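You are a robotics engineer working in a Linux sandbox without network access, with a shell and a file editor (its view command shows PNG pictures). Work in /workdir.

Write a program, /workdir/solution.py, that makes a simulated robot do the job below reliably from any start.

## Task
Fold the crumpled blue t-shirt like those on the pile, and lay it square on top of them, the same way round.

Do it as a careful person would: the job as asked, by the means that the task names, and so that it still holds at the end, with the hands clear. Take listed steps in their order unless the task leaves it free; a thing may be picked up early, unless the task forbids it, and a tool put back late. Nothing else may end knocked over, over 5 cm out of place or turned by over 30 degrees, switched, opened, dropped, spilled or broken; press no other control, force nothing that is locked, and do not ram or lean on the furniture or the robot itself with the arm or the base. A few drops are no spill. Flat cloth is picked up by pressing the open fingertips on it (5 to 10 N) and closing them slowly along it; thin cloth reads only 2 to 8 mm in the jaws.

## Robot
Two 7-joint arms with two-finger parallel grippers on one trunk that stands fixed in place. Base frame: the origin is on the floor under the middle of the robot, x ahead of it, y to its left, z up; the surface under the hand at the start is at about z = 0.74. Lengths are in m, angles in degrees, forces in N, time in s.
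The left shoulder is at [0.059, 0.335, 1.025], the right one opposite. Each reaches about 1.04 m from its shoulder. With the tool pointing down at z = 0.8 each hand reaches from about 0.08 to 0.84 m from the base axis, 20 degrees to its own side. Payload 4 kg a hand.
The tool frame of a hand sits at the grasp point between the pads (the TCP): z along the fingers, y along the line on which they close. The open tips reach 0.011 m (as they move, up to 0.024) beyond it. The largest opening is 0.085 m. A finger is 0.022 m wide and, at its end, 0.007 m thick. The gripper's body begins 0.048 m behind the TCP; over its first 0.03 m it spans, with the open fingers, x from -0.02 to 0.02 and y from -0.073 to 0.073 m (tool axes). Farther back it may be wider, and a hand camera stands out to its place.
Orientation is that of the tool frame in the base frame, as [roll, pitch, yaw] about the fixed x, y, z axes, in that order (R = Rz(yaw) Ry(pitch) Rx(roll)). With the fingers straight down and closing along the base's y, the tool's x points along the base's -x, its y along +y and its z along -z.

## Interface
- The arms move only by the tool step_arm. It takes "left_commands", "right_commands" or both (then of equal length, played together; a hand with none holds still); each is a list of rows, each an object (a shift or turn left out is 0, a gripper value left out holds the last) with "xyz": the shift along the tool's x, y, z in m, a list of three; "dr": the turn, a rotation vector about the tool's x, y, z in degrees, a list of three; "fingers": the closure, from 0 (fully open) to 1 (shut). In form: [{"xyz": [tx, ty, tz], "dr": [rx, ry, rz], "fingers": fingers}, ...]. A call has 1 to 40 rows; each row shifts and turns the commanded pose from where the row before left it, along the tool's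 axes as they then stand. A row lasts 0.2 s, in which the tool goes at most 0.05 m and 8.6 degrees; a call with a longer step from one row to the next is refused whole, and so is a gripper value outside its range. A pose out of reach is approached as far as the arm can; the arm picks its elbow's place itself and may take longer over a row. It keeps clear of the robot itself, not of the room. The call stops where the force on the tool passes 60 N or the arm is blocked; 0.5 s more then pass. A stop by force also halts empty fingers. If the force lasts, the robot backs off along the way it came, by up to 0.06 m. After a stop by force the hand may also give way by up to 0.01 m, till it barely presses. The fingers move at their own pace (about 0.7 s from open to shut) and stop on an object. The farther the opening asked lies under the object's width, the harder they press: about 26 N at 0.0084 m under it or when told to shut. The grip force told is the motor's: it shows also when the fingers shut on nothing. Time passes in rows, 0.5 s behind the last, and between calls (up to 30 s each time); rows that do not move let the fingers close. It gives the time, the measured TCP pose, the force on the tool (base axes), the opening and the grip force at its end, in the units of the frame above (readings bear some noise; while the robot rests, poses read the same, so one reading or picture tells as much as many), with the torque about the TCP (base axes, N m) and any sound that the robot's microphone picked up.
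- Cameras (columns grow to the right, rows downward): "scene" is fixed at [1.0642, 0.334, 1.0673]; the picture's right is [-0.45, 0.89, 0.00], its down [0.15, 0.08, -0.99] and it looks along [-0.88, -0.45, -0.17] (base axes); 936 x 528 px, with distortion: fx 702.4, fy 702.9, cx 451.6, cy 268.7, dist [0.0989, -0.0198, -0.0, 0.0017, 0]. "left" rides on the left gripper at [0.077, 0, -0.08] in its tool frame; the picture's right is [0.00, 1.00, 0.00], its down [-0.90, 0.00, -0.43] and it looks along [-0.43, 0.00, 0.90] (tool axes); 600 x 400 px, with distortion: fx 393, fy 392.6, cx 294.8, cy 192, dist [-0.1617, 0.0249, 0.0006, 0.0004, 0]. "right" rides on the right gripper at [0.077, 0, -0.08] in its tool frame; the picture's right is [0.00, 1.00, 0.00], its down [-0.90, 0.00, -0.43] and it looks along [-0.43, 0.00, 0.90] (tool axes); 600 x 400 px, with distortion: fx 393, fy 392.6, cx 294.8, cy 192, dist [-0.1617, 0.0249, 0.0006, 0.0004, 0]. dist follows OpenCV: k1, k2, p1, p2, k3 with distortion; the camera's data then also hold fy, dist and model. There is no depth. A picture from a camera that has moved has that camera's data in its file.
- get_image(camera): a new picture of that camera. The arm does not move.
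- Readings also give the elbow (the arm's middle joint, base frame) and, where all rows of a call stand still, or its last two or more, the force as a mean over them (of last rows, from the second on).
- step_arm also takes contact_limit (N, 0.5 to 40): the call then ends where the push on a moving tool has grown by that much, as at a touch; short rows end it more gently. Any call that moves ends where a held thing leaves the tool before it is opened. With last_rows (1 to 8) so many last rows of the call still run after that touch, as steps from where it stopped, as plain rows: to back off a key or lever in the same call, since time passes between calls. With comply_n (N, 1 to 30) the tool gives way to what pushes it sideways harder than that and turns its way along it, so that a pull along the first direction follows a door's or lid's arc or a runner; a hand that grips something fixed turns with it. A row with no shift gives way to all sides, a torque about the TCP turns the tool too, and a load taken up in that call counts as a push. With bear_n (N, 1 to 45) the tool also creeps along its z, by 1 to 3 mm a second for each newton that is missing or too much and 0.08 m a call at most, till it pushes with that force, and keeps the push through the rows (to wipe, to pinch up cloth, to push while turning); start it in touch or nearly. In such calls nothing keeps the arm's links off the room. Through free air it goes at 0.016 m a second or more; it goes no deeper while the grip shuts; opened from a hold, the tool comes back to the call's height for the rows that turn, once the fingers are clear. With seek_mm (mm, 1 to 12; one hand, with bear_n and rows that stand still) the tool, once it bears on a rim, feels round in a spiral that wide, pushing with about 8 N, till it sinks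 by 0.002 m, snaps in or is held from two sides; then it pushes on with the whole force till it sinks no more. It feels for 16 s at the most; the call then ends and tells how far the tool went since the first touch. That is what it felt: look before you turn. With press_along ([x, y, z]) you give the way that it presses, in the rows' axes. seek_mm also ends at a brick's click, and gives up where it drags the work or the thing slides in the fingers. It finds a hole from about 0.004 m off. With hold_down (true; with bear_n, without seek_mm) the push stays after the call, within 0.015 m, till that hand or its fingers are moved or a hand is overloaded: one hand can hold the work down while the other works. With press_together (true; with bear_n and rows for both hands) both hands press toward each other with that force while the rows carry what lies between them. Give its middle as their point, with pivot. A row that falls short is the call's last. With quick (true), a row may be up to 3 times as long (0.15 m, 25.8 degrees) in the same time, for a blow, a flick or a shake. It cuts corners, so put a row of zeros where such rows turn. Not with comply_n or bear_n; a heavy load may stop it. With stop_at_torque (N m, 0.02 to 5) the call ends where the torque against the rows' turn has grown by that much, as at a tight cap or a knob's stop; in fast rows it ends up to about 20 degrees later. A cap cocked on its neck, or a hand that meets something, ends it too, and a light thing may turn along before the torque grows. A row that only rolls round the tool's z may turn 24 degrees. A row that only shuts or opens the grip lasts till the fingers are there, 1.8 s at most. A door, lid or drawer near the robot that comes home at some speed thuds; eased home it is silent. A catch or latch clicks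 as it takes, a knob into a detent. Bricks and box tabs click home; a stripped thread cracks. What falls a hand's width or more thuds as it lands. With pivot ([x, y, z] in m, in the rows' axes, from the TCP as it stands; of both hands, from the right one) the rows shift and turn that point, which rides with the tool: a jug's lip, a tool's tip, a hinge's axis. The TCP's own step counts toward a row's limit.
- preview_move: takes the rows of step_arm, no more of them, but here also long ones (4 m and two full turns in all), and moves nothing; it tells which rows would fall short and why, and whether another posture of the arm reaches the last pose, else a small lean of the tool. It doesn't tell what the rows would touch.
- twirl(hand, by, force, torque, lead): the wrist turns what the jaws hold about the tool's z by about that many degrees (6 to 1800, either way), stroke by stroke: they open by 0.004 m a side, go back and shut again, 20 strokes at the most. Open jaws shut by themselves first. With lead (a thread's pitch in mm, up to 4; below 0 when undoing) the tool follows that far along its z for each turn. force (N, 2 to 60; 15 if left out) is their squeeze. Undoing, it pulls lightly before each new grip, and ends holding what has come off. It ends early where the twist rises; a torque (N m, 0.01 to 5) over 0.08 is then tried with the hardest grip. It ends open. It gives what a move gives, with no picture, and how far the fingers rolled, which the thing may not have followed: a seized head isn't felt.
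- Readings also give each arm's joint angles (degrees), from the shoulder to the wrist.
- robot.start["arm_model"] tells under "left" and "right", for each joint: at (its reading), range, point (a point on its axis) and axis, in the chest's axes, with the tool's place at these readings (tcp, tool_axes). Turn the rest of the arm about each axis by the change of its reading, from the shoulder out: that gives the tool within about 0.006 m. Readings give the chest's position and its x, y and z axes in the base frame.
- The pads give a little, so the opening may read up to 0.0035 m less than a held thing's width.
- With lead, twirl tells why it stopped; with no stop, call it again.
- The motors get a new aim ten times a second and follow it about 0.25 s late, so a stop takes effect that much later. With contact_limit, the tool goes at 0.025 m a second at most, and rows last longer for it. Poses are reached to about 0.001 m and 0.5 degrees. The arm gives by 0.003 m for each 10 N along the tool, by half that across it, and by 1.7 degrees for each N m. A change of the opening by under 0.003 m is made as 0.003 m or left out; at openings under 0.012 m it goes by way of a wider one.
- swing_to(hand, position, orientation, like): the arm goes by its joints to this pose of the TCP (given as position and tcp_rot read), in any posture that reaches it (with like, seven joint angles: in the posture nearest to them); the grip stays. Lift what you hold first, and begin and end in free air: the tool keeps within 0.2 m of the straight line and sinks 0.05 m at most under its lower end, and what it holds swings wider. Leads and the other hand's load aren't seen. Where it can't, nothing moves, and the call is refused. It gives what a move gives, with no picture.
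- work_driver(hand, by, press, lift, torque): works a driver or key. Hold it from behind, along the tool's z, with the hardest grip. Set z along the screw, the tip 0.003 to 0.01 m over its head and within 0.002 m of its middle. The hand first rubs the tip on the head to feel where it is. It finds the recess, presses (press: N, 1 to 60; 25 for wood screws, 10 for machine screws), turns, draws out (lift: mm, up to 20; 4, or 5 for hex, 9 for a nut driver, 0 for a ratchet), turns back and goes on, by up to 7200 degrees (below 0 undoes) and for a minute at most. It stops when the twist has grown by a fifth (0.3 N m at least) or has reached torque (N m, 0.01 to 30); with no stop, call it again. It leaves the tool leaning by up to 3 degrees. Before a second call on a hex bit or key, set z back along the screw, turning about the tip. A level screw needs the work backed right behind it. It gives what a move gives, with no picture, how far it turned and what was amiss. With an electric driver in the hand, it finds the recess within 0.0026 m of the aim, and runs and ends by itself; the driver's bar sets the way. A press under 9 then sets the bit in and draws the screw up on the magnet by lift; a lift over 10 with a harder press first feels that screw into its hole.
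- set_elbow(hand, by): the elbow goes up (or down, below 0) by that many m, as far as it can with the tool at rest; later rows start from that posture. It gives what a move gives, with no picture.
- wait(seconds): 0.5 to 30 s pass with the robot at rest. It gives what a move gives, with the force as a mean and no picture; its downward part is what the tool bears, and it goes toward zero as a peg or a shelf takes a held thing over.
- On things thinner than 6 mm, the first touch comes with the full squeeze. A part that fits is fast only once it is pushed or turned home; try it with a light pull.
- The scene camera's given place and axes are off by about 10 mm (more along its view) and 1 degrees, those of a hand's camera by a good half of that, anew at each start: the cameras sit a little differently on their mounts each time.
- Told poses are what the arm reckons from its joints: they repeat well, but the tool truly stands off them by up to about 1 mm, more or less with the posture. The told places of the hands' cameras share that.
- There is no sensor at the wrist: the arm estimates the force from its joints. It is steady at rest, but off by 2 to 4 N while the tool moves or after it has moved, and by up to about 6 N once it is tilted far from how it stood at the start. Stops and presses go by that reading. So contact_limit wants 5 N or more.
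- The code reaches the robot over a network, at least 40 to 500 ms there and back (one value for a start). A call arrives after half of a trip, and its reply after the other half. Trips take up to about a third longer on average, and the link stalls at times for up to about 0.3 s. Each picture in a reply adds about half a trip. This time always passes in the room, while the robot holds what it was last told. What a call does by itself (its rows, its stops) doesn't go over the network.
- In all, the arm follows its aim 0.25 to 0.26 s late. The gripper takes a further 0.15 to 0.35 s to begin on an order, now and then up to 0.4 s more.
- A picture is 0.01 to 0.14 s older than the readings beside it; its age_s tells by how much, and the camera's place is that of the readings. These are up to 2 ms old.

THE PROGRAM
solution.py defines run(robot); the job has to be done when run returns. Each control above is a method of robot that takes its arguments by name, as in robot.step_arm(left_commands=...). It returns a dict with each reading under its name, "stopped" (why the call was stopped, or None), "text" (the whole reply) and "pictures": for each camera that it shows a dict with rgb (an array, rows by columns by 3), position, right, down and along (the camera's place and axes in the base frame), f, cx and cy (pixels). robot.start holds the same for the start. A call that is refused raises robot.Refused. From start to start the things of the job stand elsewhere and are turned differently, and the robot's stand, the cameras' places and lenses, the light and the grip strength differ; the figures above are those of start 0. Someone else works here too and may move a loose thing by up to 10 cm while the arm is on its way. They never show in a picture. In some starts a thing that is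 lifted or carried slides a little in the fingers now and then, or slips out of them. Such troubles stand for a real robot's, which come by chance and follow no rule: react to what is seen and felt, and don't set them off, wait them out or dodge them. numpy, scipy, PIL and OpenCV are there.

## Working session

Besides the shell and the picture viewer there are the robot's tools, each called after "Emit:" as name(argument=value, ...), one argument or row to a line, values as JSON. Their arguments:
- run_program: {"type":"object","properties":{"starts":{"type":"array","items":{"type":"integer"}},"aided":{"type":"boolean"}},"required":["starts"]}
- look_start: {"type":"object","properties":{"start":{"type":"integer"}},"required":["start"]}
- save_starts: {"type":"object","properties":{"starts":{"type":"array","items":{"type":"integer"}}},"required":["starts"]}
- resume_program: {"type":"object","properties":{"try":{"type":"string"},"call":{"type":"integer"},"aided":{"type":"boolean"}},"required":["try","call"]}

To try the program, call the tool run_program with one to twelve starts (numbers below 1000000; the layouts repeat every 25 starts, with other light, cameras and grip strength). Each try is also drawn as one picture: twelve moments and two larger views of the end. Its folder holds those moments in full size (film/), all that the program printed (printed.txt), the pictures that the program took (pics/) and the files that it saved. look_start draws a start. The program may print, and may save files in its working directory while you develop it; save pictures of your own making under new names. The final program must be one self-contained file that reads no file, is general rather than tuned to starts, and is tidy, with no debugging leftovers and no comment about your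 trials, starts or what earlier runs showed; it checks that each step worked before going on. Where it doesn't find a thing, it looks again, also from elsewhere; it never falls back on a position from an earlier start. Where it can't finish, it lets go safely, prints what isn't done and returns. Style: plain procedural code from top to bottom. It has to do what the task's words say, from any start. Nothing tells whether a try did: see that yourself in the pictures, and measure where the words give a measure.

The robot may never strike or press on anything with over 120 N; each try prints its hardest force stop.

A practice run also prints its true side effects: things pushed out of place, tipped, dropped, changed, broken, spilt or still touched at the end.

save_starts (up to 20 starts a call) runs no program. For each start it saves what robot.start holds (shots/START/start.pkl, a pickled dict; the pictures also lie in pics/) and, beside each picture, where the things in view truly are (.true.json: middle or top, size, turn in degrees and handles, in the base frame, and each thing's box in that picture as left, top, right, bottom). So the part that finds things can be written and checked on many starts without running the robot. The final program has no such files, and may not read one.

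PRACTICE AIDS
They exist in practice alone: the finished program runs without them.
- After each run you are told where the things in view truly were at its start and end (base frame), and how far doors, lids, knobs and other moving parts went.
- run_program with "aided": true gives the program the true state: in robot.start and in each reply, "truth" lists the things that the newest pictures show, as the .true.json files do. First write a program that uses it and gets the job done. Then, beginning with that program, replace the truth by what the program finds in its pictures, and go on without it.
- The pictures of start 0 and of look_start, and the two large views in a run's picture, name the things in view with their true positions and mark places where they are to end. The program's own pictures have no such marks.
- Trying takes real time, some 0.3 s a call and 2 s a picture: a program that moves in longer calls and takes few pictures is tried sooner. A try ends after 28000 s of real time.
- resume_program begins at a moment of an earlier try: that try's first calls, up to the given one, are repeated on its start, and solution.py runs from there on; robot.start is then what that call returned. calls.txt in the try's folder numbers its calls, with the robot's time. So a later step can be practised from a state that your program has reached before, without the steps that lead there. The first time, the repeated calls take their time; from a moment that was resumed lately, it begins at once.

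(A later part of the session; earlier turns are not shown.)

```bash
cd /workdir; ls; cat dev/var.py; wc -l dev/main.py solution.py
```

```text
dev
pics
runs
shots
solution.py
start0
def _variant(n):
    global PATIENCE
    PATIENCE = 150
    k = n // 25
    TUNE.update(moves=5, hem=[0.06, 0.08][k % 2], half=0.085, half_wipe=[0.0, 0.04][k // 2 % 2], **[dict(over=0.012, sink=0.0), dict(over=0.03, sink=0.03)][k // 4 % 2])
  877 dev/main.py
  978 solution.py
 1855 total
```

```bash
cd /workdir; sed -n 1,420p dev/main.py
```

```text
"""Spreads the crumpled t-shirt out, folds it like those on the pile and lays it on them.

A stance of a hand is [x, y, z of its fingertips, yaw, tilt to +x, tilt to +y]; with all angles 0 the fingers
point down and close along y.
A frame on the table is [x, y, angle]; places in it are given as (along, across), across being to the left.
"""
import cv2
import numpy as np
from scipy import ndimage
from scipy.optimize import least_squares
from scipy.spatial import cKDTree
from scipy.spatial.transform import Rotation

HANDS = ("left", "right")
SIDE = {"left": 1, "right": -1}
OTHER = {"left": "right", "right": "left"}
SHOULDER = {"left": np.array([0.059, 0.335, 1.025]), "right": np.array([0.059, -0.335, 1.025])}
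UPPER_ARM, FOREARM, HAND, FINGERTIP = 0.421, 0.314, 0.332, 0.022
FAR_REACH = 0.945
UP = np.array([0, 0, 1.0, 0, 0, 0])
TABLE = 0.74
HELD = 0.0015
PATIENCE = 1200

# The flat shirt, along from the tips of its collar and across from its middle.
LENGTH, HALF_WIDTH = 0.685, 0.236
SLEEVE_TIP = (0.162, 0.354)
COLLAR_LINE = ((0.022, 0.0), (0.018, 0.04), (0.0, 0.075), (0.018, 0.095))
SHOULDER_LINE = ((0.033, 0.13), (0.06, 0.19))

CELL = 0.002
GRID = np.dstack(np.meshgrid(np.arange(1.2, 0.05, -CELL), np.arange(1.25, -1.15, -CELL), indexing="ij"))

TUNE = dict(hem=0.06, wipe=0.04, half_wipe=0.0, half=0.085, inset=0.035, taut=0.0, over=0.015, sink=0.0)

readings = {}
mounts = {hand: np.zeros(6) for hand in HANDS}


class Setback(Exception):
    """A step did not work."""


# Frames

def place(frame, along, across):
    c, s = np.cos(np.radians(frame[2])), np.sin(np.radians(frame[2]))
    return np.stack([frame[0] + c * along - s * across, frame[1] + s * along + c * across], axis=-1)


def measure(frame, points):
    c, s = np.cos(np.radians(frame[2])), np.sin(np.radians(frame[2]))
    x, y = points[..., 0] - frame[0], points[..., 1] - frame[1]
    return c * x + s * y, c * y - s * x


def bearing(vector):
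    return np.degrees(np.arctan2(vector[1], vector[0]))


def distance(a, b):
    return np.linalg.norm(np.asarray(a)[..., :2] - np.asarray(b)[..., :2], axis=-1)


def beyond(pile, points):
    """How far points lie outside the pile's outline (below 0: inside)."""
    along, across = measure(pile["frame"], points)
    return np.maximum(np.abs(along) - pile["length"] / 2, np.abs(across) - pile["width"] / 2)


# Moving the arms

def pose(hand):
    """The place of the fingertips and the tool's axes."""
    axes = Rotation.from_euler("xyz", readings[hand + "_tcp_rot"], degrees=True).as_matrix()
    return readings[hand + "_position"] + FINGERTIP * axes[:, 2], axes


def attitude(yaw, tilt_x, tilt_y):
    turn = Rotation.from_rotvec([tilt_y, -tilt_x, 0], degrees=True) * Rotation.from_euler("z", yaw, degrees=True)
    return turn.as_matrix() @ np.diag([1.0, -1.0, -1.0])


def stance(hand):
    position, axes = pose(hand)
    lean = np.hypot(axes[0, 2], axes[1, 2])
    tilt = axes[:2, 2] / max(lean, 1e-9) * np.degrees(np.arctan2(lean, -axes[2, 2]))
    rest = attitude(0, *tilt).T @ axes
    return np.r_[position, bearing([rest[0, 0], -rest[1, 0]]), tilt]


def holds(hand):
    return HELD <= readings[hand + "_gripper_width"] < 0.02


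def within_reach(hand, wanted):
    """The stance, tilted toward or away from the shoulder as the arm needs, and by how much it still misses."""
    wanted = np.r_[wanted, np.zeros(6 - len(wanted))]
    arm = wanted[:3] - SHOULDER[hand]
    added = np.arange(-50, 121, 0.5)
    tilt = wanted[4:] + added[:, None] * arm[:2] / np.linalg.norm(arm[:2])
    lean = np.radians(np.linalg.norm(tilt, axis=1)) + 1e-9
    fingers = np.column_stack([np.radians(tilt) * (np.sin(lean) / lean)[:, None], -np.cos(lean)])
    wrist = arm - HAND * fingers
    span = np.linalg.norm(wrist, axis=1)
    outward = wrist / span[:, None]
    upward = np.array([0, 0, 1.0]) - outward * outward[:, 2:]
    upward /= np.linalg.norm(upward, axis=1)[:, None]
    forearm = np.arccos(np.clip((span ** 2 + FOREARM ** 2 - UPPER_ARM ** 2) / (2 * span * FOREARM), -1, 1))
    bend = np.degrees(np.arctan2(-(fingers * upward).sum(1), (fingers * outward).sum(1)) - forearm)
    too_flat = np.degrees(lean) - 55 - 350 * max(wanted[2] - TABLE - 0.027, 0)
    miss = (np.maximum(span - 0.71, 0) + np.maximum(0.28 - span, 0)
            + 0.005 * np.maximum(np.abs(bend - 59) - 47, 0) + 0.02 * np.maximum(too_flat, 0))
    best = np.argmin(3000 * miss + np.abs(added))
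    return np.r_[wanted[:4], tilt[best]], miss[best]


def play(robot, tracks, **options):
    """Runs each hand's track of (position, axes, closure) in one call and tells why it stopped, if it did."""
    commands = {}
    for hand, track in tracks.items():
        position, axes = pose(hand)
        rows = commands[hand + "_commands"] = []
        for next_position, next_axes, closure in track:
            shift = next_position - position - FINGERTIP * (next_axes[:, 2] - axes[:, 2])
            rows.append({"xyz": (axes.T @ shift).tolist(),
                         "dr": Rotation.from_matrix(axes.T @ next_axes).as_rotvec(degrees=True).tolist()})
            if closure is not None:
                rows[-1]["fingers"] = closure
            position, axes = next_position, next_axes
    try:
        readings.update(robot.step_arm(**commands, **options))
    except robot.Refused as refusal:
        raise Setback(f"a move was refused: {refusal}")
    return readings["stopped"]


def travel(robot, ways, step=0.046, closure=None, **options):
    """Moves the hands together through their lists of stances, by at most `step` a row (one value, or one a leg)."""
    legs = len(next(iter(ways.values())))
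    marks = np.linspace(0, legs, 30 * legs + 1)
    paths, rows = {}, 0
    for hand, way in ways.items():
        corners = np.vstack([stance(hand)] + [np.r_[goal, np.zeros(6 - len(goal))] for goal in way])
        path = np.column_stack([np.interp(marks, np.arange(legs + 1), column) for column in corners.T])
        path = paths[hand] = np.vstack([path[0]] + [within_reach(hand, goal)[0] for goal in path[1:]])
        turns = Rotation.from_matrix([attitude(*goal[3:]) for goal in path])
        shifts = np.linalg.norm(np.diff(path[:, :3], axis=0), axis=1) / np.repeat(np.broadcast_to(step, legs), 30)
        rows = np.maximum(rows, np.maximum(shifts, np.degrees((turns[:-1].inv() * turns[1:]).magnitude()) / 8))
    clock = np.r_[0, np.cumsum(rows + 1e-6)]
    ticks = np.linspace(0, clock[-1], int(clock[-1]) + 2)
    tracks = {}
    for hand, path in paths.items():
        goals = np.column_stack([np.interp(ticks, clock, column) for column in path.T])
        tracks[hand] = [(goal[:3], attitude(*goal[3:]), closure) for goal in goals]
    for first in range(1, len(ticks), 39):
        stopped = play(robot, {hand: track[max(first - 1, 1):first + 39] for hand, track in tracks.items()}, **options)
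        if stopped and "contact_limit" in options:
            return
        if stopped and closure is None:
            raise Setback(stopped)
        if stopped:
            break
    if any(np.linalg.norm(pose(hand)[0] - path[-1, :3]) > 0.04 for hand, path in paths.items()):
        raise Setback("a hand did not get to its place")


def face_forward(robot):
    """Swings each arm in front of its shoulder, with the hand's camera on the far side of the fingers."""
    for hand in sorted(HANDS, key=lambda hand: SIDE[hand] * stance(hand)[1]):
        for height in (1.1, 1.2, 1.0):
            try:
                readings.update(robot.swing_to(hand=hand, position=[0.45, SHOULDER[hand][1], height],
                                               orientation=[180, 0, 0], like=[0, 8, 0, 93, 0, 79, 0]))
                break
            except robot.Refused:
                continue


def release(robot, hands, onward=(0.0, 0.0), rise=0.06, closure=0.6):
    """Opens the fingers, strokes on by `onward` to lay the loose end flat, and rises."""
    shifts = [np.zeros(3)]
    if np.any(onward):
        shifts += [np.r_[onward, 0] * k / 3 for k in (1, 2, 3)]
    shifts += [np.r_[onward, rise * k / 3] for k in (1, 2, 3)]
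    for _ in range(2):
        if not play(robot, {hand: [(pose(hand)[0] + shift, pose(hand)[1], closure) for shift in shifts] for hand in hands}):
            return


def pinch(robot, spots, toward, closure=0.5, press=8, height=TABLE):
    """Takes up the cloth at each hand's (place, yaw); a hand that misses tries again a little nearer to `toward`."""
    for hover in (0.08, 0.02, 0.02):
        ways = {}
        for hand, (spot, yaw) in spots.items():
            goal = within_reach(hand, [*spot, height + 0.02, yaw])[0]
            lean = np.hypot(*goal[4:])
            if lean > 6 and abs(yaw) < 45:
                goal[3] = bearing(spot - SHOULDER[hand][:2])
            goal[2] = height + 0.009 + 0.011 * np.sin(np.radians(lean))
            ways[hand] = [goal + hover * UP, goal]
        travel(robot, ways, closure=closure)
        down = -np.mean([pose(hand)[1][2] for hand in spots], axis=0)
        play(robot, {hand: [(*pose(hand), amount) for amount in [closure] * 5 + [1.0] * 2] for hand in spots},
             bear_n=press, press_along=(down / np.linalg.norm(down)).tolist())
        spots = {hand: (spot + 0.008 * (toward - spot) / distance(toward, spot), yaw)
                 for hand, (spot, yaw) in spots.items() if not holds(hand)}
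        if not spots:
            return
        release(robot, spots, rise=0.02, closure=closure)
    raise Setback("the fingers found no cloth")


def carry(robot, ways, step=0.046):
    """Travels with cloth in the hands and checks that it is still there."""
    travel(robot, ways, step)
    if not all(holds(hand) for hand in ways):
        raise Setback("the cloth slipped out of the fingers")


def carry_over(robot, goals, lift):
    """Carries the pinched cloth in an arch to each hand's goal, ending `lift` higher than it began."""
    ways = {}
    for hand, goal in goals.items():
        shift = np.r_[goal - stance(hand)[:2], 0, 0, 0, 0]
        ways[hand] = [stance(hand) + k * shift + UP * (0.4 * np.linalg.norm(shift) * np.sin(np.pi * k) ** 0.9 + k * lift)
                      for k in (0.1, 0.3, 0.5, 0.7, 0.9, 0.9999)]
    carry(robot, ways, 0.03)


def abreast(frame, gap, stops, yaw=0):
    """Ways for both hands, `gap` apart across the frame, through stops given as (along, z)."""
    return {hand: [[*place(frame, along, SIDE[hand] * gap / 2), z, frame[2] + SIDE[hand] * yaw] for along, z in stops]
            for hand in HANDS}


def hand_gap():
    return distance(stance("left"), stance("right"))


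# Pictures as maps of the table

def camera_axes(picture):
    return np.column_stack([picture["right"], picture["down"], picture["along"]])


def remounted(picture, error):
    """The picture with its camera turned and shifted by the error of its mount."""
    axes = camera_axes(picture) @ Rotation.from_rotvec(error[:3]).as_matrix()
    return dict(picture, position=picture["position"] + camera_axes(picture) @ error[3:],
                right=axes[:, 0], down=axes[:, 1], along=axes[:, 2])


def take_picture(robot, hand):
    return dict(robot.get_image(camera=hand)["pictures"][hand], hand=hand)


def rectified(picture, z):
    """The picture as a map of the level plane at z, with where it is seen and the picture's row of each cell."""
    picture = remounted(picture, mounts[picture["hand"]])
    rays = (np.dstack([GRID, np.full(GRID.shape[:2], z)]) - picture["position"]) @ camera_axes(picture)
    x, y = np.moveaxis(rays[..., :2] / np.maximum(rays[..., 2:], 1e-3), 2, 0)
    k1, k2, p1, p2, k3 = picture["dist"]
    r2 = x * x + y * y
    radial = 1 + r2 * (k1 + r2 * (k2 + r2 * k3))
    u = picture["f"] * (x * radial + 2 * p1 * x * y + p2 * (r2 + 2 * x * x)) + picture["cx"]
    v = picture["fy"] * (y * radial + p1 * (r2 + 2 * y * y) + 2 * p2 * x * y) + picture["cy"]
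    rows, columns = picture["rgb"].shape[:2]
    seen = (rays[..., 2] > 0.02) & (r2 < 1.6) & (u >= 0) & (u <= columns - 1) & (v >= 0) & (v <= rows - 1)
    image = cv2.remap(picture["rgb"].astype(np.float32), u.astype(np.float32), v.astype(np.float32), cv2.INTER_LINEAR)
    return image * seen[..., None], seen, v / rows


def blueness(image):
    image = cv2.GaussianBlur(image, (0, 0), 0.8)
    return (image[..., 2] - image[..., 0]) / (image[..., 2] + image[..., 0] + 30)


def morph(mask, operation, cells):
    disk = cv2.getStructuringElement(cv2.MORPH_ELLIPSE, (cells, cells))
    return cv2.morphologyEx(mask.astype(np.uint8), operation, disk) > 0


def plan_view(pictures, z):
    """One map from several pictures: each cell from the nearest camera whose own fingers don't hide it."""
    plan, best = np.zeros(GRID.shape[:2] + (3,), np.float32), np.full(GRID.shape[:2], np.inf)
    for picture in pictures:
        image, seen, row = rectified(picture, z)
        fingers = morph(morph((np.abs(blueness(image)) < 0.15) & (row > 0.55), cv2.MORPH_OPEN, 7), cv2.MORPH_DILATE, 15)
        cost = distance(GRID, picture["position"]) / (picture["position"][2] - z) + 3 * fingers
        use = seen & (cost < best)
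        plan[use], best[use] = image[use], cost[use]
    return plan


def cloth_mask(image):
    blue = blueness(image)
    mask = (blue > 0.05) & morph(blue > 0.25, cv2.MORPH_DILATE, 5)
    return ndimage.binary_fill_holes(morph(mask, cv2.MORPH_OPEN, 3))


def largest(mask):
    labels, count = ndimage.label(mask)
    return labels == 1 + np.argmax(np.bincount(labels.ravel())[1:]) if count else mask


def outline(mask):
    contour = max(cv2.findContours(mask.astype(np.uint8), cv2.RETR_EXTERNAL, cv2.CHAIN_APPROX_NONE)[0], key=cv2.contourArea)
    return GRID[contour[:, 0, 1], contour[:, 0, 0]]


def find_logo(image, mask):
    return largest(morph(mask, cv2.MORPH_ERODE, 9) & (blueness(image) < -0.1) & (image[..., 1] > 0.7 * image[..., 0]))


def find_print(image, mask):
    """The frame of the shirt's print, at the yellow logo and pointing to the collar, or None."""
    logo = find_logo(image, mask)
    if logo.sum() * CELL ** 2 < 0.001:
        return None
    middle = GRID[logo].mean(0)
    text = morph(mask, cv2.MORPH_ERODE, 9) & ~morph(logo, cv2.MORPH_DILATE, 7) & (distance(GRID, middle) < 0.13)
    text &= (blueness(image) < 0.2) & (image[..., 1] > 0.6 * np.median(image[..., 1][logo]))
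    if text.sum() * CELL ** 2 < 0.0003:
        return None
    points = GRID[text] - GRID[text].mean(0)
    normal = np.linalg.eigh(points.T @ points)[1][:, 0]
    return np.r_[middle, bearing(normal * np.sign(normal @ (middle - GRID[text].mean(0))))]


def side_edge(points, frame, hand, along):
    """How far an outline reaches to a hand's side of the frame at `along`."""
    t, s = measure(frame, points)
    return np.max(SIDE[hand] * s[np.abs(t - along) < 0.008], initial=0.0)


def widths(points, frame, stations):
    return np.array([sum(side_edge(points, frame, hand, along) for hand in HANDS) for along in stations])


def ends(points, frame, across):
    """Where an outline begins and ends along the frame at `across`."""
    t, s = measure(frame, points)
    t = t[np.abs(s - across) < 0.008]
    return (t.min(), t.max()) if len(t) else (0.0, 0.0)


def centred(points, frame, stations):
    """The frame, set midway between the sides that an outline has at these stations."""
    middles = [(side_edge(points, frame, "left", t) - side_edge(points, frame, "right", t)) / 2 for t in stations]
    slope, offset = np.polyfit(stations, middles, 1)
    return np.r_[place(frame, 0, offset), frame[2] + np.degrees(np.arctan(slope))]


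# The cameras' mounts, from the grain of the table as seen from several places

def grain(picture):
    image, seen, _ = rectified(picture, TABLE)
    bare = morph(seen & (blueness(image) < -0.12), cv2.MORPH_ERODE, 27).astype(np.float32)
    light = np.log(image.sum(2) + 20) * bare
    fine, coarse = [cv2.GaussianBlur(light, (0, 0), size) / (cv2.GaussianBlur(bare, (0, 0), size) + 1e-6) for size in (1.5, 5)]
    return np.clip(fine - coarse, -0.02, 0.02) * bare, bare


def grain_matches(first, second, half=24, search=22):
    """Pairs of places at which two maps show the same patch of grain."""
    shared = cv2.blur(first[1] * second[1], (2 * half, 2 * half))
    wide, found = half + search, []
    for r in range(wide, GRID.shape[0] - wide, half):
        for c in range(wide, GRID.shape[1] - wide, half):
            if shared[r, c] > 0.7:
                score = cv2.matchTemplate(second[0][r - wide:r + wide + 1, c - wide:c + wide + 1],
                                          first[0][r - half:r + half + 1, c - half:c + half + 1], cv2.TM_CCOEFF_NORMED)
                peak = np.maximum(score - 0.9 * score.max(), 0)
                if score.max() > 0.35 and ndimage.label(peak)[1] == 1:
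                    found.append([GRID[r, c], GRID[r, c] - CELL * (np.array(ndimage.center_of_mass(peak)) - search)])
    return np.reshape(found, (-1, 2, 2))


def calibrate(pictures):
    mounts.update({hand: np.zeros(6) for hand in HANDS})
    grains = [grain(picture) for picture in pictures]
    pairs = [(i, j, grain_matches(grains[i], grains[j])) for i in range(len(pictures)) for j in range(i)]
    usual = np.tile([0.006] * 3 + [0.004] * 3, 2)

    def truly(picture, places, errors):
        true = remounted(picture, errors.reshape(2, 6)[HANDS.index(picture["hand"])])
        rays = np.column_stack([places, np.full(len(places), TABLE)]) - picture["position"]
        rays = rays @ camera_axes(picture) @ camera_axes(true).T
        return true["position"][:2] + rays[:, :2] * (TABLE - true["position"][2]) / rays[:, 2:]

    def misfit(errors):
        gaps = [truly(pictures[i], found[:, 0], errors) - truly(pictures[j], found[:, 1], errors) for i, j, found in pairs]
        return np.r_[errors / usual / 2, np.concatenate(gaps).ravel() / 0.003]

    errors = np.zeros(12)
    for loss in ("soft_l1", "cauchy"):
        errors = least_squares(misfit, errors, loss=loss, x_scale=usual).x
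    mounts.update(zip(HANDS, errors.reshape(2, 6)))


# Finding the table, the pile and the shirt

def lookout(hand, x, y, tilt):
    """A high stance with this tilt over (x, y), or as near to it as the hand easily gets."""
    y = SIDE[hand] * max(SIDE[hand] * y, -0.1)
    out = distance([x - HAND * np.sin(np.radians(tilt)), y], SHOULDER[hand])
    z = SHOULDER[hand][2] - HAND * np.cos(np.radians(tilt)) + np.sqrt(max(0.7 ** 2 - out ** 2, 0))
    return [x, y, np.clip(z, 1.18, 1.34), 0, tilt]


def lane_lookout(hand, lane):
    return lookout(hand, lane[0] + 0.22, place(lane, 0.25, 0)[1] + SIDE[hand] * 0.15, 34)


def overview(robot, left, right):
    """Pictures from both hands' cameras at these stances."""
    travel(robot, {hand: [stance(hand) + UP * max(0.95 - stance(hand)[2], 0), goal]
                   for hand, goal in zip(HANDS, (left, right))}, closure=0.0)
    return [take_picture(robot, hand) for hand in HANDS]
```

```bash
cd /workdir; sed -n 420,880p dev/main.py
```

```text
    return [take_picture(robot, hand) for hand in HANDS]


def pile_outline(picture, top):
    """The pile as a picture from right above shows it, or None."""
    image, seen, _ = rectified(picture, top)
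    cloth = cloth_mask(image)
    solid = morph(cloth, cv2.MORPH_OPEN, 31)
    stations = np.linspace(-0.12, 0.12, 9)
    for _ in range(3):
        blob = cloth & morph(largest(solid), cv2.MORPH_DILATE, 17)
        mark = find_print(image, blob)
        if mark is not None and seen[morph(blob, cv2.MORPH_DILATE, 7)].all():
            points = outline(blob)
            frame = centred(points, centred(points, mark, stations), stations)
            along = measure(frame, points)[0]
            frame[:2] = place(frame, (along.min() + along.max()) / 2, 0)
            length, width = np.ptp(along), np.median(widths(points, frame, stations))
            if abs(blob.sum() * CELL ** 2 / (length * width) - 0.96) < 0.07:
                return {"frame": frame, "length": length, "width": width, "top": top, "logo": measure(frame, mark)}
        solid &= ~blob
    return None


def look_at_pile(robot, spot):
    return overview(robot, lookout("left", spot[0] - 0.03, spot[1] + 0.3, 28), lookout("right", spot[0] - 0.03, spot[1], 26))


def refind_pile(robot, pile):
    """Measures the pile's place anew, from above where it was last or else from around there."""
    for shift in ((0, 0), (0.07, -0.07), (-0.07, 0.07), (0.07, 0.07), (-0.07, -0.07)):
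        found = pile_outline(look_at_pile(robot, pile["frame"][:2] + shift)[1], pile["top"])
        if found and abs(found["length"] - pile["length"]) + abs(found["width"] - pile["width"]) < 0.06:
            pile["frame"] = found["frame"]
            return
    raise Setback("the pile is not to be seen")


def logo_height(pictures, near):
    """The height at which the cameras' lines of sight to the logo meet, or None."""
    rows, sums = [], []
    for picture in pictures:
        image = rectified(picture, TABLE)[0]
        mark = find_print(image, cloth_mask(image) & (distance(GRID, near) < 0.2))
        if mark is not None:
            eye = remounted(picture, mounts[picture["hand"]])["position"]
            slope = (eye[:2] - mark[:2]) / (eye[2] - TABLE)
            rows.append(np.column_stack([np.eye(2), -slope]))
            sums.append(mark[:2])
    if len(rows) < 2 or np.linalg.norm(np.ptp([row[:, 2] for row in rows], axis=0)) < 0.15:
        return None
    return TABLE + np.linalg.lstsq(np.vstack(rows), np.concatenate(sums), rcond=None)[0][2]


def table_edges(pictures, pile):
    """The front and back of the table, and how far it is free to the right and left behind the pile."""
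    image = plan_view(pictures, TABLE)
    blue = blueness(image)
    top = largest(morph((blue < np.median(blue[blue < -0.12]) / 2) | cloth_mask(image), cv2.MORPH_OPEN, 5))
    x, y = GRID[:, 0, 0], GRID[0, :, 1]
    rows = top[:, np.abs(y - pile["frame"][1] - 0.3) < 0.4].mean(1) > 0.5
    front, back = x[rows].min(), x[rows].max()
    blocked = top[(x > pile["frame"][0] + pile["length"] / 2) & (x < back - 0.05)].mean(0) < 0.8
    return {"front": front, "back": back, "right": y[blocked & (y < pile["frame"][1])].max(initial=y.min()),
            "left": y[blocked & (y > pile["frame"][1])].min(initial=y.max())}


def survey(robot):
    """Finds the pile and the table's edges, and calibrates the hands' cameras on the way."""
    pictures = [dict(robot.start["pictures"][hand], hand=hand) for hand in HANDS]
    middle = (stance("left")[1] + stance("right")[1]) / 2
    face_forward(robot)
    for x, y in ((0.5, middle), (0.55, middle - 0.3), (0.55, middle + 0.3), (0.45, 0.0)):
        pictures += overview(robot, lookout("left", x, max(y + 0.2, 0.1), 33), lookout("right", x, min(y - 0.15, 0.0), 33))
        image = plan_view(pictures[-2:], TABLE + 0.05)
        mark = find_print(image, cloth_mask(image))
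        if mark is None:
            continue
        pictures += look_at_pile(robot, mark[:2] + [0.07, 0.12]) + look_at_pile(robot, mark[:2])
        calibrate(pictures)
        top = logo_height(pictures[2:], mark[:2])
        pile = top and pile_outline(pictures[-1], top)
        if pile:
            return table_edges(pictures[2:], pile), pile
    raise Setback("the pile is not to be seen")


def shirt_view(pictures, table, pile, z=TABLE + 0.005):
    """The loose shirt in a map of the table: its mask, outline, middle and print, and whether any of the logo shows."""
    image = plan_view(pictures, z)
    mask = cloth_mask(image) & (beyond(pile, GRID) > 0.015)
    for picture in pictures:
        eye = picture["position"]
        mask &= beyond(pile, eye[:2] + (GRID - eye[:2]) * (eye[2] - pile["top"]) / (eye[2] - z)) > 0.015
    mask = largest(mask & (GRID[..., 0] > table["front"] - 0.06) & (GRID[..., 0] < table["back"] + 0.03))
    if mask.sum() * CELL ** 2 < 0.004:
        return None
    return {"mask": mask, "outline": outline(mask), "middle": GRID[mask].mean(0), "print": find_print(image, mask),
            "logo": find_logo(image, mask).sum() * CELL ** 2 > 0.0001}


def look_at_shirt(robot, table, pile, lane, z=TABLE + 0.005):
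    for shift in (0.0, 0.3, -0.3, -0.6):
        view = shirt_view(overview(robot, *[lane_lookout(hand, lane + [0, shift, 0]) for hand in HANDS]), table, pile, z)
        if view:
            return view
    raise Setback("the shirt is not to be seen")


def inside(view, point, depth=0.02):
    """The place `depth` inside the cloth from a point of its outline."""
    middle = GRID[view["mask"] & (distance(GRID, point) < 0.05)].mean(0)
    return point + depth * (middle - point) / max(distance(middle, point), 1e-6)


def tip_near(view, hand, guess):
    """The point of the outline within a hand's reach that sticks out farthest, near the guess if the cloth is there."""
    points = view["outline"]
    points = points[distance(points, SHOULDER[hand]) < max(FAR_REACH, distance(points, SHOULDER[hand]).min() + 0.02)]
    if guess is not None and distance(points, guess).min() < 0.1:
        points = points[distance(points, guess) < distance(points, guess).min() + 0.06]
    return points[np.argmax(distance(points, view["middle"]))]


def hem_corners(points):
    return {hand: points[np.argmax(points @ [1, SIDE[hand]])] for hand in HANDS}


def hem_frame(points):
    """The shirt's frame if its hem lies open on the far side, else None."""
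    left, right = hem_corners(points).values()
    if abs(distance(left, right) - 2 * HALF_WIDTH) > 0.085:
        return None
    depths = np.linspace(-0.07, -0.25, 7)
    frame = centred(points, np.r_[(left + right) / 2, bearing(left - right) - 90], depths)
    hem = np.array([ends(points, frame, across)[1] for across in np.linspace(-0.17, 0.17, 7)])
    if np.abs(widths(points, frame, depths) - 2 * HALF_WIDTH).max() > 0.055 or np.abs(hem).max() > 0.045:
        return None
    frame[:2] = place(frame, np.median(hem) - LENGTH, 0)
    return centred(points, frame, np.linspace(0.34, LENGTH - 0.07, 8))


def find_collar(points):
    """The shirt's frame if its collar and shoulders show in the outline, else None."""
    edge, best, found = cKDTree(points), 0.014, None
    for steps in range(52, 90, 3):
        others = np.roll(points, steps, axis=0)
        frames = np.vstack([(points + others).T / 2, bearing((points - others).T) + 90])
        misfit = np.max([edge.query(place(frames, along, side * across))[0] / (1 + along / 0.06)
                         for along, across in COLLAR_LINE + SHOULDER_LINE for side in (1, -1)], axis=0)
        if misfit.min() < best:
            best, found = misfit.min(), frames[:, misfit.argmin()]
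    return found


def unflatness(points, frame, table):
    """By how much the outline differs at worst from that of a flat shirt, apart from its corners."""
    errors = []
    for hand in HANDS:
        errors += [side_edge(points, frame, hand, t) - HALF_WIDTH for t in np.linspace(0.34, LENGTH - 0.1, 6)]
        errors.append(min(side_edge(points, frame, hand, 0.15) - HALF_WIDTH - 0.02, 0))
        errors.append(ends(points, frame, SIDE[hand] * 0.16)[1] - LENGTH)
        errors += [ends(points, frame, SIDE[hand] * across)[0] - along for along, across in SHOULDER_LINE]
        overhang = max(table["front"] - place(frame, 0, SIDE[hand] * 0.075)[0], 0)
        errors.append(max(ends(points, frame, SIDE[hand] * 0.075)[0] - overhang, 0))
    return np.abs(errors).max()


# Making room

def lane_cost(lane, table, pile):
    """How awkward it is to spread the shirt with its collar at this frame, in metres of shortfall."""
    corners = {hand: place(lane, LENGTH, SIDE[hand] * HALF_WIDTH) for hand in HANDS}
    right_side = np.vstack([place(lane, SLEEVE_TIP[0], -SLEEVE_TIP[1]), place(lane, np.linspace(0.3, LENGTH, 9), -HALF_WIDTH)])
    cost = 3 * max(0.03 - beyond(pile, right_side).min(), 0) + 3 * max(corners["left"][1] + 0.03 - table["left"], 0)
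    cost += 0.6 * max(table["front"] - lane[0], 0) + 0.001 * abs(lane[2])
    for hand in HANDS:
        far = distance(place(lane, LENGTH - 0.025, SIDE[hand] * np.array([0.1, 0.21])), SHOULDER[hand]).max()
        cost += 0.2 * max(far - 0.88, 0) + max(far - FAR_REACH, 0) + 3 * max(corners[hand][0] + 0.02 - table["back"], 0)
        cost += 3 * within_reach(hand, [*place(lane, 0, SIDE[hand] * 0.22), TABLE + LENGTH - 0.02])[1]
    return cost


def choose_lane(table, pile):
    """The frame in which to spread the shirt, to the left of the pile, and its cost."""
    lanes = [np.array([table["front"] + x, pile["frame"][1] + y, angle]) for angle in (0, -4, -8, -12, -16)
             for x in np.arange(-0.03, 0.081, 0.01) for y in np.arange(0.54, 0.76, 0.03)]
    costs = [lane_cost(lane, table, pile) for lane in lanes]
    return lanes[np.argmin(costs)], min(costs)


def shift_for_lane(table, pile):
    """How far to push the pile to the right (below 0) if that gives the arms a much better lane, else 0."""
    x, y, angle = pile["frame"]
    aside = max(y - 0.25, table["right"] + pile["width"] / 2 + 0.02)
    gain = choose_lane(table, pile)[1] - choose_lane(table, dict(pile, frame=[x, aside, angle]))[1]
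    return aside - y if gain > 0.025 else 0.0


def shift_for_reach(pile):
    """How far to push the pile to the left for the left hand to reach over it."""
    x, y = place(pile["frame"], pile["length"] / 2 + 0.02, 0.105) - SHOULDER["left"][:2]
    return -y - np.sqrt(0.95 ** 2 - x ** 2) if np.hypot(x, y) > 0.98 else 0.0


def pushing(hand, spot, way):
    """A stance with both open fingertips low over the table, leaning the `way` (along y) as far as the arm allows."""
    for tilt_x, lean in ((0, 20), (0, 14), (0, 7), (0, 0), (3, 0), (6, 0)):
        z = TABLE - 0.008 + 0.046 * np.sin(np.radians(tilt_x)) + 0.011 * np.sin(np.radians(lean))
        goal = np.r_[spot, z, -90 * way, tilt_x, way * lean]
        if np.allclose(within_reach(hand, goal)[0], goal):
            break
    return goal


def slide_pile(robot, pile, shift):
    """Pushes the pile by its lowest shirt till it stands `shift` to the left of where it was found."""
    for _ in range(4):
        push = shift - pile["shift"]
        if abs(push) < 0.012:
            return
        refind_pile(robot, pile)
        x, y = pile["frame"][:2]
        way = np.sign(push)
        edge = y - way * (pile["width"] / 2 - 0.005)
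        hand = "left" if edge + push / 2 > 0 else "right"
        stops = [pushing(hand, [x, edge + along], way) for along in [-0.045 * way, *np.linspace(0, push, 4), push - 0.04 * way]]
        aside = SIDE[hand] * min(SIDE[hand] * (edge + push / 2) - 0.65, -0.3)
        travel(robot, {hand: [stops[0] + 0.15 * UP], OTHER[hand]: [lookout(OTHER[hand], 0.5, aside, 30)]}, closure=0.0)
        travel(robot, {hand: stops + [stops[-1] + 0.15 * UP]}, [0.03] + [0.015] * 5 + [0.04])
        pile.update(frame=pile["frame"] + [0, push, 0], shift=shift)
        refind_pile(robot, pile)
        pile["shift"] += pile["frame"][1] - y - push
    raise Setback("the pile does not slide")


# Spreading the shirt

def lay_out(robot, frame, hang, run_up, span):
    """Lifts what both hands hold over the frame's origin, draws it taut and lays it down while moving `run_up` along."""
    gap = hand_gap() - 0.01
    ways = abreast(frame, gap, [(0, TABLE + hang + 0.03)])
    for hand in HANDS:
        ways[hand] = [stance(hand) + 0.15 * UP, np.r_[(stance(hand)[:2] + ways[hand][0][:2]) / 2, TABLE + hang - 0.07], ways[hand][0]]
    carry(robot, ways)
    if span > gap + 0.005:
        travel(robot, abreast(frame, span, [(0, TABLE + hang + 0.03)]), contact_limit=6)
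    way = np.sign(run_up)
    carry(robot, abreast(frame, hand_gap() - 0.02, [(way * 0.06, TABLE + hang - 0.05), (run_up / 2, TABLE + 0.48 * hang - 0.02),
                                                    (run_up - way * 0.05, TABLE + 0.05), (run_up, TABLE + 0.018)]), 0.04)
    corner = stance("right")[:2]
    release(robot, HANDS)
    return corner


def lay_by_tips(robot, table, pile, lane):
    frame = [table["front"] + 0.55, max(lane[1], pile["frame"][1] + 0.56), 0]
    return lay_out(robot, frame, 0.45, -0.49, 0.76)


def take_two_tips(robot, view, tip, table, pile, lane):
    """Lifts a tip with the left hand, drags the shirt out and takes the tip that trails behind with the right."""
    x, y = table["front"] + 0.2, lane[1]
    travel(robot, {"right": [[0.42, min(y - 0.55, tip[1] - 0.4, -0.335), 1.1]]})
    pinch(robot, {"left": (inside(view, tip), -20)}, view["middle"], 0.4)
    carry(robot, {"left": [stance("left") + 0.25 * UP, [x, y - 0.19, 1.52, -40], [x, y - 0.15, 1.49, -40], [x, y + 0.29, 1.13, -20, 20]]})
    travel(robot, {"right": [[x + 0.05, y - 0.22, 1.18, 0, 30]]}, closure=0.0)
    view = shirt_view([take_picture(robot, "right")], table, pile)
    if view is None:
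        raise Setback("the end of the shirt is not to be seen")
    points = view["outline"]
    tip = points[np.argmax(distance(points, [x, y + 0.6]))]
    pinch(robot, {"right": (inside(view, tip), 10)}, np.array([x, y + 0.29]), 0.4)


def take_sleeves(robot, view, guess, table, pile, lane):
    """Takes the sleeves so that the shirt will lie on its face or, where they can't be told, any two tips."""
    collar = find_collar(view["outline"])
    if collar is not None:
        face = -1 if view["logo"] else 1
        tips = {hand: tip_near(view, hand, place(collar, SLEEVE_TIP[0], face * SIDE[hand] * SLEEVE_TIP[1])) for hand in HANDS}
        if tips["left"][1] - tips["right"][1] > 0.35:
            return pinch(robot, {hand: (inside(view, tips[hand]), 0) for hand in HANDS}, view["middle"], 0.4)
        guess = tips["left"]
    take_two_tips(robot, view, tip_near(view, "left", guess), table, pile, lane)


def spread_shirt(robot, table, pile, lane):
    """Works the shirt until it lies flat on its face in the lane, collar toward the robot; gives its view and frame."""
    guess, hem_lays = None, 0
    for _ in range(TUNE.get("moves", 10)):
        view = look_at_shirt(robot, table, pile, lane)
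        frame = hem_frame(view["outline"])
        if frame is None or view["print"] is not None or hem_lays > 2:
            take_sleeves(robot, view, guess, table, pile, lane)
            guess, hem_lays = lay_by_tips(robot, table, pile, lane), 0
        elif distance(frame, lane) < 0.1 and unflatness(view["outline"], frame, table) < 0.022:
            return view, frame
        else:
            corners = hem_corners(view["outline"])
            pinch(robot, {hand: (inside(view, corners[hand], 0.03), 0) for hand in HANDS}, view["middle"])
            guess, hem_lays = lay_out(robot, lane, LENGTH - 0.045, LENGTH - 0.02, 2 * HALF_WIDTH), hem_lays + 1
    raise Setback("the shirt does not lie flat")


# Folding

def fold_sleeve(robot, hand, view, frame, pile):
    """Folds a sleeve in, watching the fold with the other hand's camera to bring it to the pile's width."""
    half = pile["width"] / 2
    reach = side_edge(view["outline"], frame, hand, 0.15) - 0.02
    pinch(robot, {hand: (place(frame, 0.15, SIDE[hand] * reach), frame[2])}, view["middle"])
    carry_over(robot, {hand: place(frame, 0.15, SIDE[hand] * (2 * half - reach + 0.045))}, 0.02)
    inward = np.r_[place(frame, 0, -SIDE[hand]) - frame[:2], 0, 0, 0, 0]
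    cloth = GRID[cloth_mask(rectified(take_picture(robot, OTHER[hand]), TABLE + 0.008)[0]) & (beyond(pile, GRID) > 0.05)]
    edge = np.median([side_edge(cloth, frame, hand, along) for along in np.linspace(0.2, 0.28, 5)])
    carry(robot, {hand: [stance(hand) + inward * np.clip(2 * (edge - half), 0, 0.08)]}, 0.02)
    release(robot, [hand])
    travel(robot, {hand: [[*place(frame, 0.2, SIDE[hand] * 0.2), 1.0], lane_lookout(hand, frame)]}, closure=0.0)


def fold_hem_corner(robot, hand, view, frame):
    """Folds a corner of the hem in, farther than the sleeve, so that the flap stays shut when the shirt hangs."""
    t, s = measure(frame, view["outline"])
    corner = view["outline"][np.argmax(SIDE[hand] * s + 0.4 * t)]
    pinch(robot, {hand: (inside(view, corner, 0.03), 0)}, view["middle"])
    carry_over(robot, {hand: place(frame, LENGTH - 0.02, SIDE[hand] * TUNE["hem"])}, 0.012)
    release(robot, [hand], (place(frame, 0, -SIDE[hand]) - frame[:2]) * TUNE["wipe"])
    travel(robot, {hand: [[*place(frame, 0.4, SIDE[hand] * 0.32), 0.95]]}, closure=0.5)


def fold_sides(robot, view, frame, table, pile, lane):
    """Folds both sides in, so that a strip as wide as the pile is left; gives its view."""
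    for hand in HANDS:
        fold_sleeve(robot, hand, view, frame, pile)
    view = look_at_shirt(robot, table, pile, lane)
    for hand in HANDS:
        fold_hem_corner(robot, hand, view, frame)
    view = look_at_shirt(robot, table, pile, lane)
    excess = widths(view["outline"], frame, np.linspace(0.09, LENGTH - 0.035, 9)) - pile["width"]
    if excess[:5].min() < -0.045 or excess.max() > 0.035:
        raise Setback("the sides did not fold straight")
    return view


def fold_in_half(robot, view, frame, pile):
    """Brings the hem up toward the shoulders, so that the shirt is as long as the pile."""
    points = view["outline"]
    hem = np.median([ends(points, frame, across)[1] for across in (-0.08, 0, 0.08)]) - 0.025
    edges = {hand: SIDE[hand] * (side_edge(points, frame, hand, hem - 0.02) - 0.02) for hand in HANDS}
    pinch(robot, {hand: (place(frame, hem, edges[hand]), 0) for hand in HANDS}, view["middle"])
    along = 2 * pile["length"] - hem + TUNE["half"]
    carry_over(robot, {hand: place(frame, along, edges[hand] - SIDE[hand] * 0.004) for hand in HANDS}, 0.025)
    release(robot, HANDS, (frame[:2] - place(frame, 1, 0)) * TUNE["half_wipe"])


def find_fold(points, frame, pile):
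    """The frame in the middle of the folded shirt's far edge, and the shirt's width there."""
    length = np.median([ends(points, frame, across)[1] for across in np.linspace(-0.09, 0.09, 7)])
    if abs(length - pile["length"]) > 0.035:
        raise Setback("the shirt did not fold to the pile's length")
    near_fold = length - np.array([0.03, 0.05, 0.07])
    frame = centred(points, frame, np.r_[0.07, 0.1, 0.13, near_fold])
    return np.r_[place(frame, length, 0), frame[2]], np.median(widths(points, frame, near_fold))


# Stacking

def lay_on_pile(robot, fold, width, pile):
    """Lifts the shirt by its fold and drapes it face up on the pile, collar first."""
    across = width / 2 - TUNE["inset"]
    pinch(robot, {hand: (place(fold, -0.02, SIDE[hand] * across), fold[2] + SIDE[hand] * 90) for hand in HANDS},
          place(fold, -0.2, 0), 0.2, 12)
    gap, far, top = hand_gap() + TUNE["taut"], pile["length"] / 2, pile["top"]
    carry(robot, abreast(fold, gap, [(-0.05, TABLE + 0.1), (-0.28, TABLE + 0.33), (-0.28, top + 0.4)], 90), 0.04)
    carry(robot, abreast(pile["frame"], gap, [(far + TUNE["over"], top + 0.4)], 90), 0.03)
    pile["covered"] = True
    carry(robot, abreast(pile["frame"], gap, [(far + TUNE["over"], top + 0.35 - TUNE["sink"]), (far - 0.05, top + 0.3), (0, top + 0.185),
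                                              (0.05 - far, top + 0.05), (0.02 - far, top + 0.02)], 90), 0.025)
    release(robot, HANDS)


def misfit_on_pile(robot, pile):
    """How far the shirt sticks out over the pile, and how far its print is shifted and turned from the pile's."""
    image = rectified(look_at_pile(robot, pile["frame"][:2])[1], pile["top"] + 0.015)[0]
    mask = largest(cloth_mask(image) & (beyond(pile, GRID) < 0.2))
    mark = find_print(image, mask)
    if mark is None:
        return np.inf, np.inf, np.inf
    shift = np.subtract(measure(pile["frame"], mark), pile["logo"]) - [0.015, 0]
    return beyond(pile, outline(mask)).max(), np.abs(shift).max(), abs(mark[2] - pile["frame"][2])


def take_off(robot, pile, lane):
    """Lifts the shirt off the pile by a shoulder and sets it down in the lane."""
    pile["covered"] = False
    pinch(robot, {"right": (place(pile["frame"], 0.11, 0.1), 0)}, pile["frame"][:2], height=pile["top"] + 0.005)
    x, y = place(lane, 0.25, 0)
    travel(robot, {"left": [lookout("left", 0.45, y + 0.6, 30)]})
    carry(robot, {"right": [stance("right") + 0.2 * UP, [*pile["frame"][:2], 1.48], [x, y, 1.42], [x, y + 0.1, TABLE + 0.12]]})
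    release(robot, ["right"])


def let_go(robot, lane):
    """Sets down over the lane whatever the hands still hold, opens them and lifts them clear."""
    holding = [hand for hand in HANDS if holds(hand)]
    try:
        if holding and max(stance(hand)[2] for hand in holding) > TABLE + 0.1:
            shift = np.r_[place(lane, 0.3, 0) - np.mean([stance(hand)[:2] for hand in holding], axis=0), 0, 0, 0, 0]
            goals = {hand: stance(hand) + shift + UP * max(1.0 - stance(hand)[2], 0) for hand in HANDS}
            travel(robot, {hand: [goal, np.r_[goal[:2], TABLE + 0.06, goal[3]] if hand in holding else goal]
                           for hand, goal in goals.items()})
    except Setback:
        pass
    release(robot, HANDS, rise=0.1)


def fold_and_stack(robot, table, pile, lane):
    view, frame = spread_shirt(robot, table, pile, lane)
    view = fold_sides(robot, view, frame, table, pile, lane)
    fold_in_half(robot, view, frame, pile)
    slide_pile(robot, pile, pile["shift"] + shift_for_reach(pile))
    refind_pile(robot, pile)
    fold, width = find_fold(look_at_shirt(robot, table, pile, lane, TABLE + 0.015)["outline"], frame, pile)
    lay_on_pile(robot, fold, width, pile)
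    overhang, shift, turn = misfit_on_pile(robot, pile)
    if overhang > 0.015 or shift > 0.022 or turn > 6:
        raise Setback("the shirt does not lie square on the pile")


def run(robot):
    readings.update(robot.start)
    try:
        table, pile = survey(robot)
    except Setback as setback:
        print(f"The shirt is not folded: {setback}.")
        return
    pile.update(shift=0.0, covered=False)
    aside = shift_for_lane(table, pile)
    lane = choose_lane(table, dict(pile, frame=pile["frame"] + [0, aside, 0]))[0]
    trouble = "no time was left"
    while trouble and readings["t"] < PATIENCE:
        try:
            if pile["covered"]:
                take_off(robot, pile, lane)
            slide_pile(robot, pile, aside)
            fold_and_stack(robot, table, pile, lane)
            trouble = None
        except Setback as setback:
            trouble = str(setback)
            print(f"Setback: {trouble}.")
            let_go(robot, lane)
    try:
        slide_pile(robot, pile, 0.0)
    except Setback as setback:
        let_go(robot, lane)
        print(f"The pile may not be back in its place: {setback}.")
    print(f"The job is not done: {trouble}." if trouble else "The shirt lies folded on the pile.")
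```

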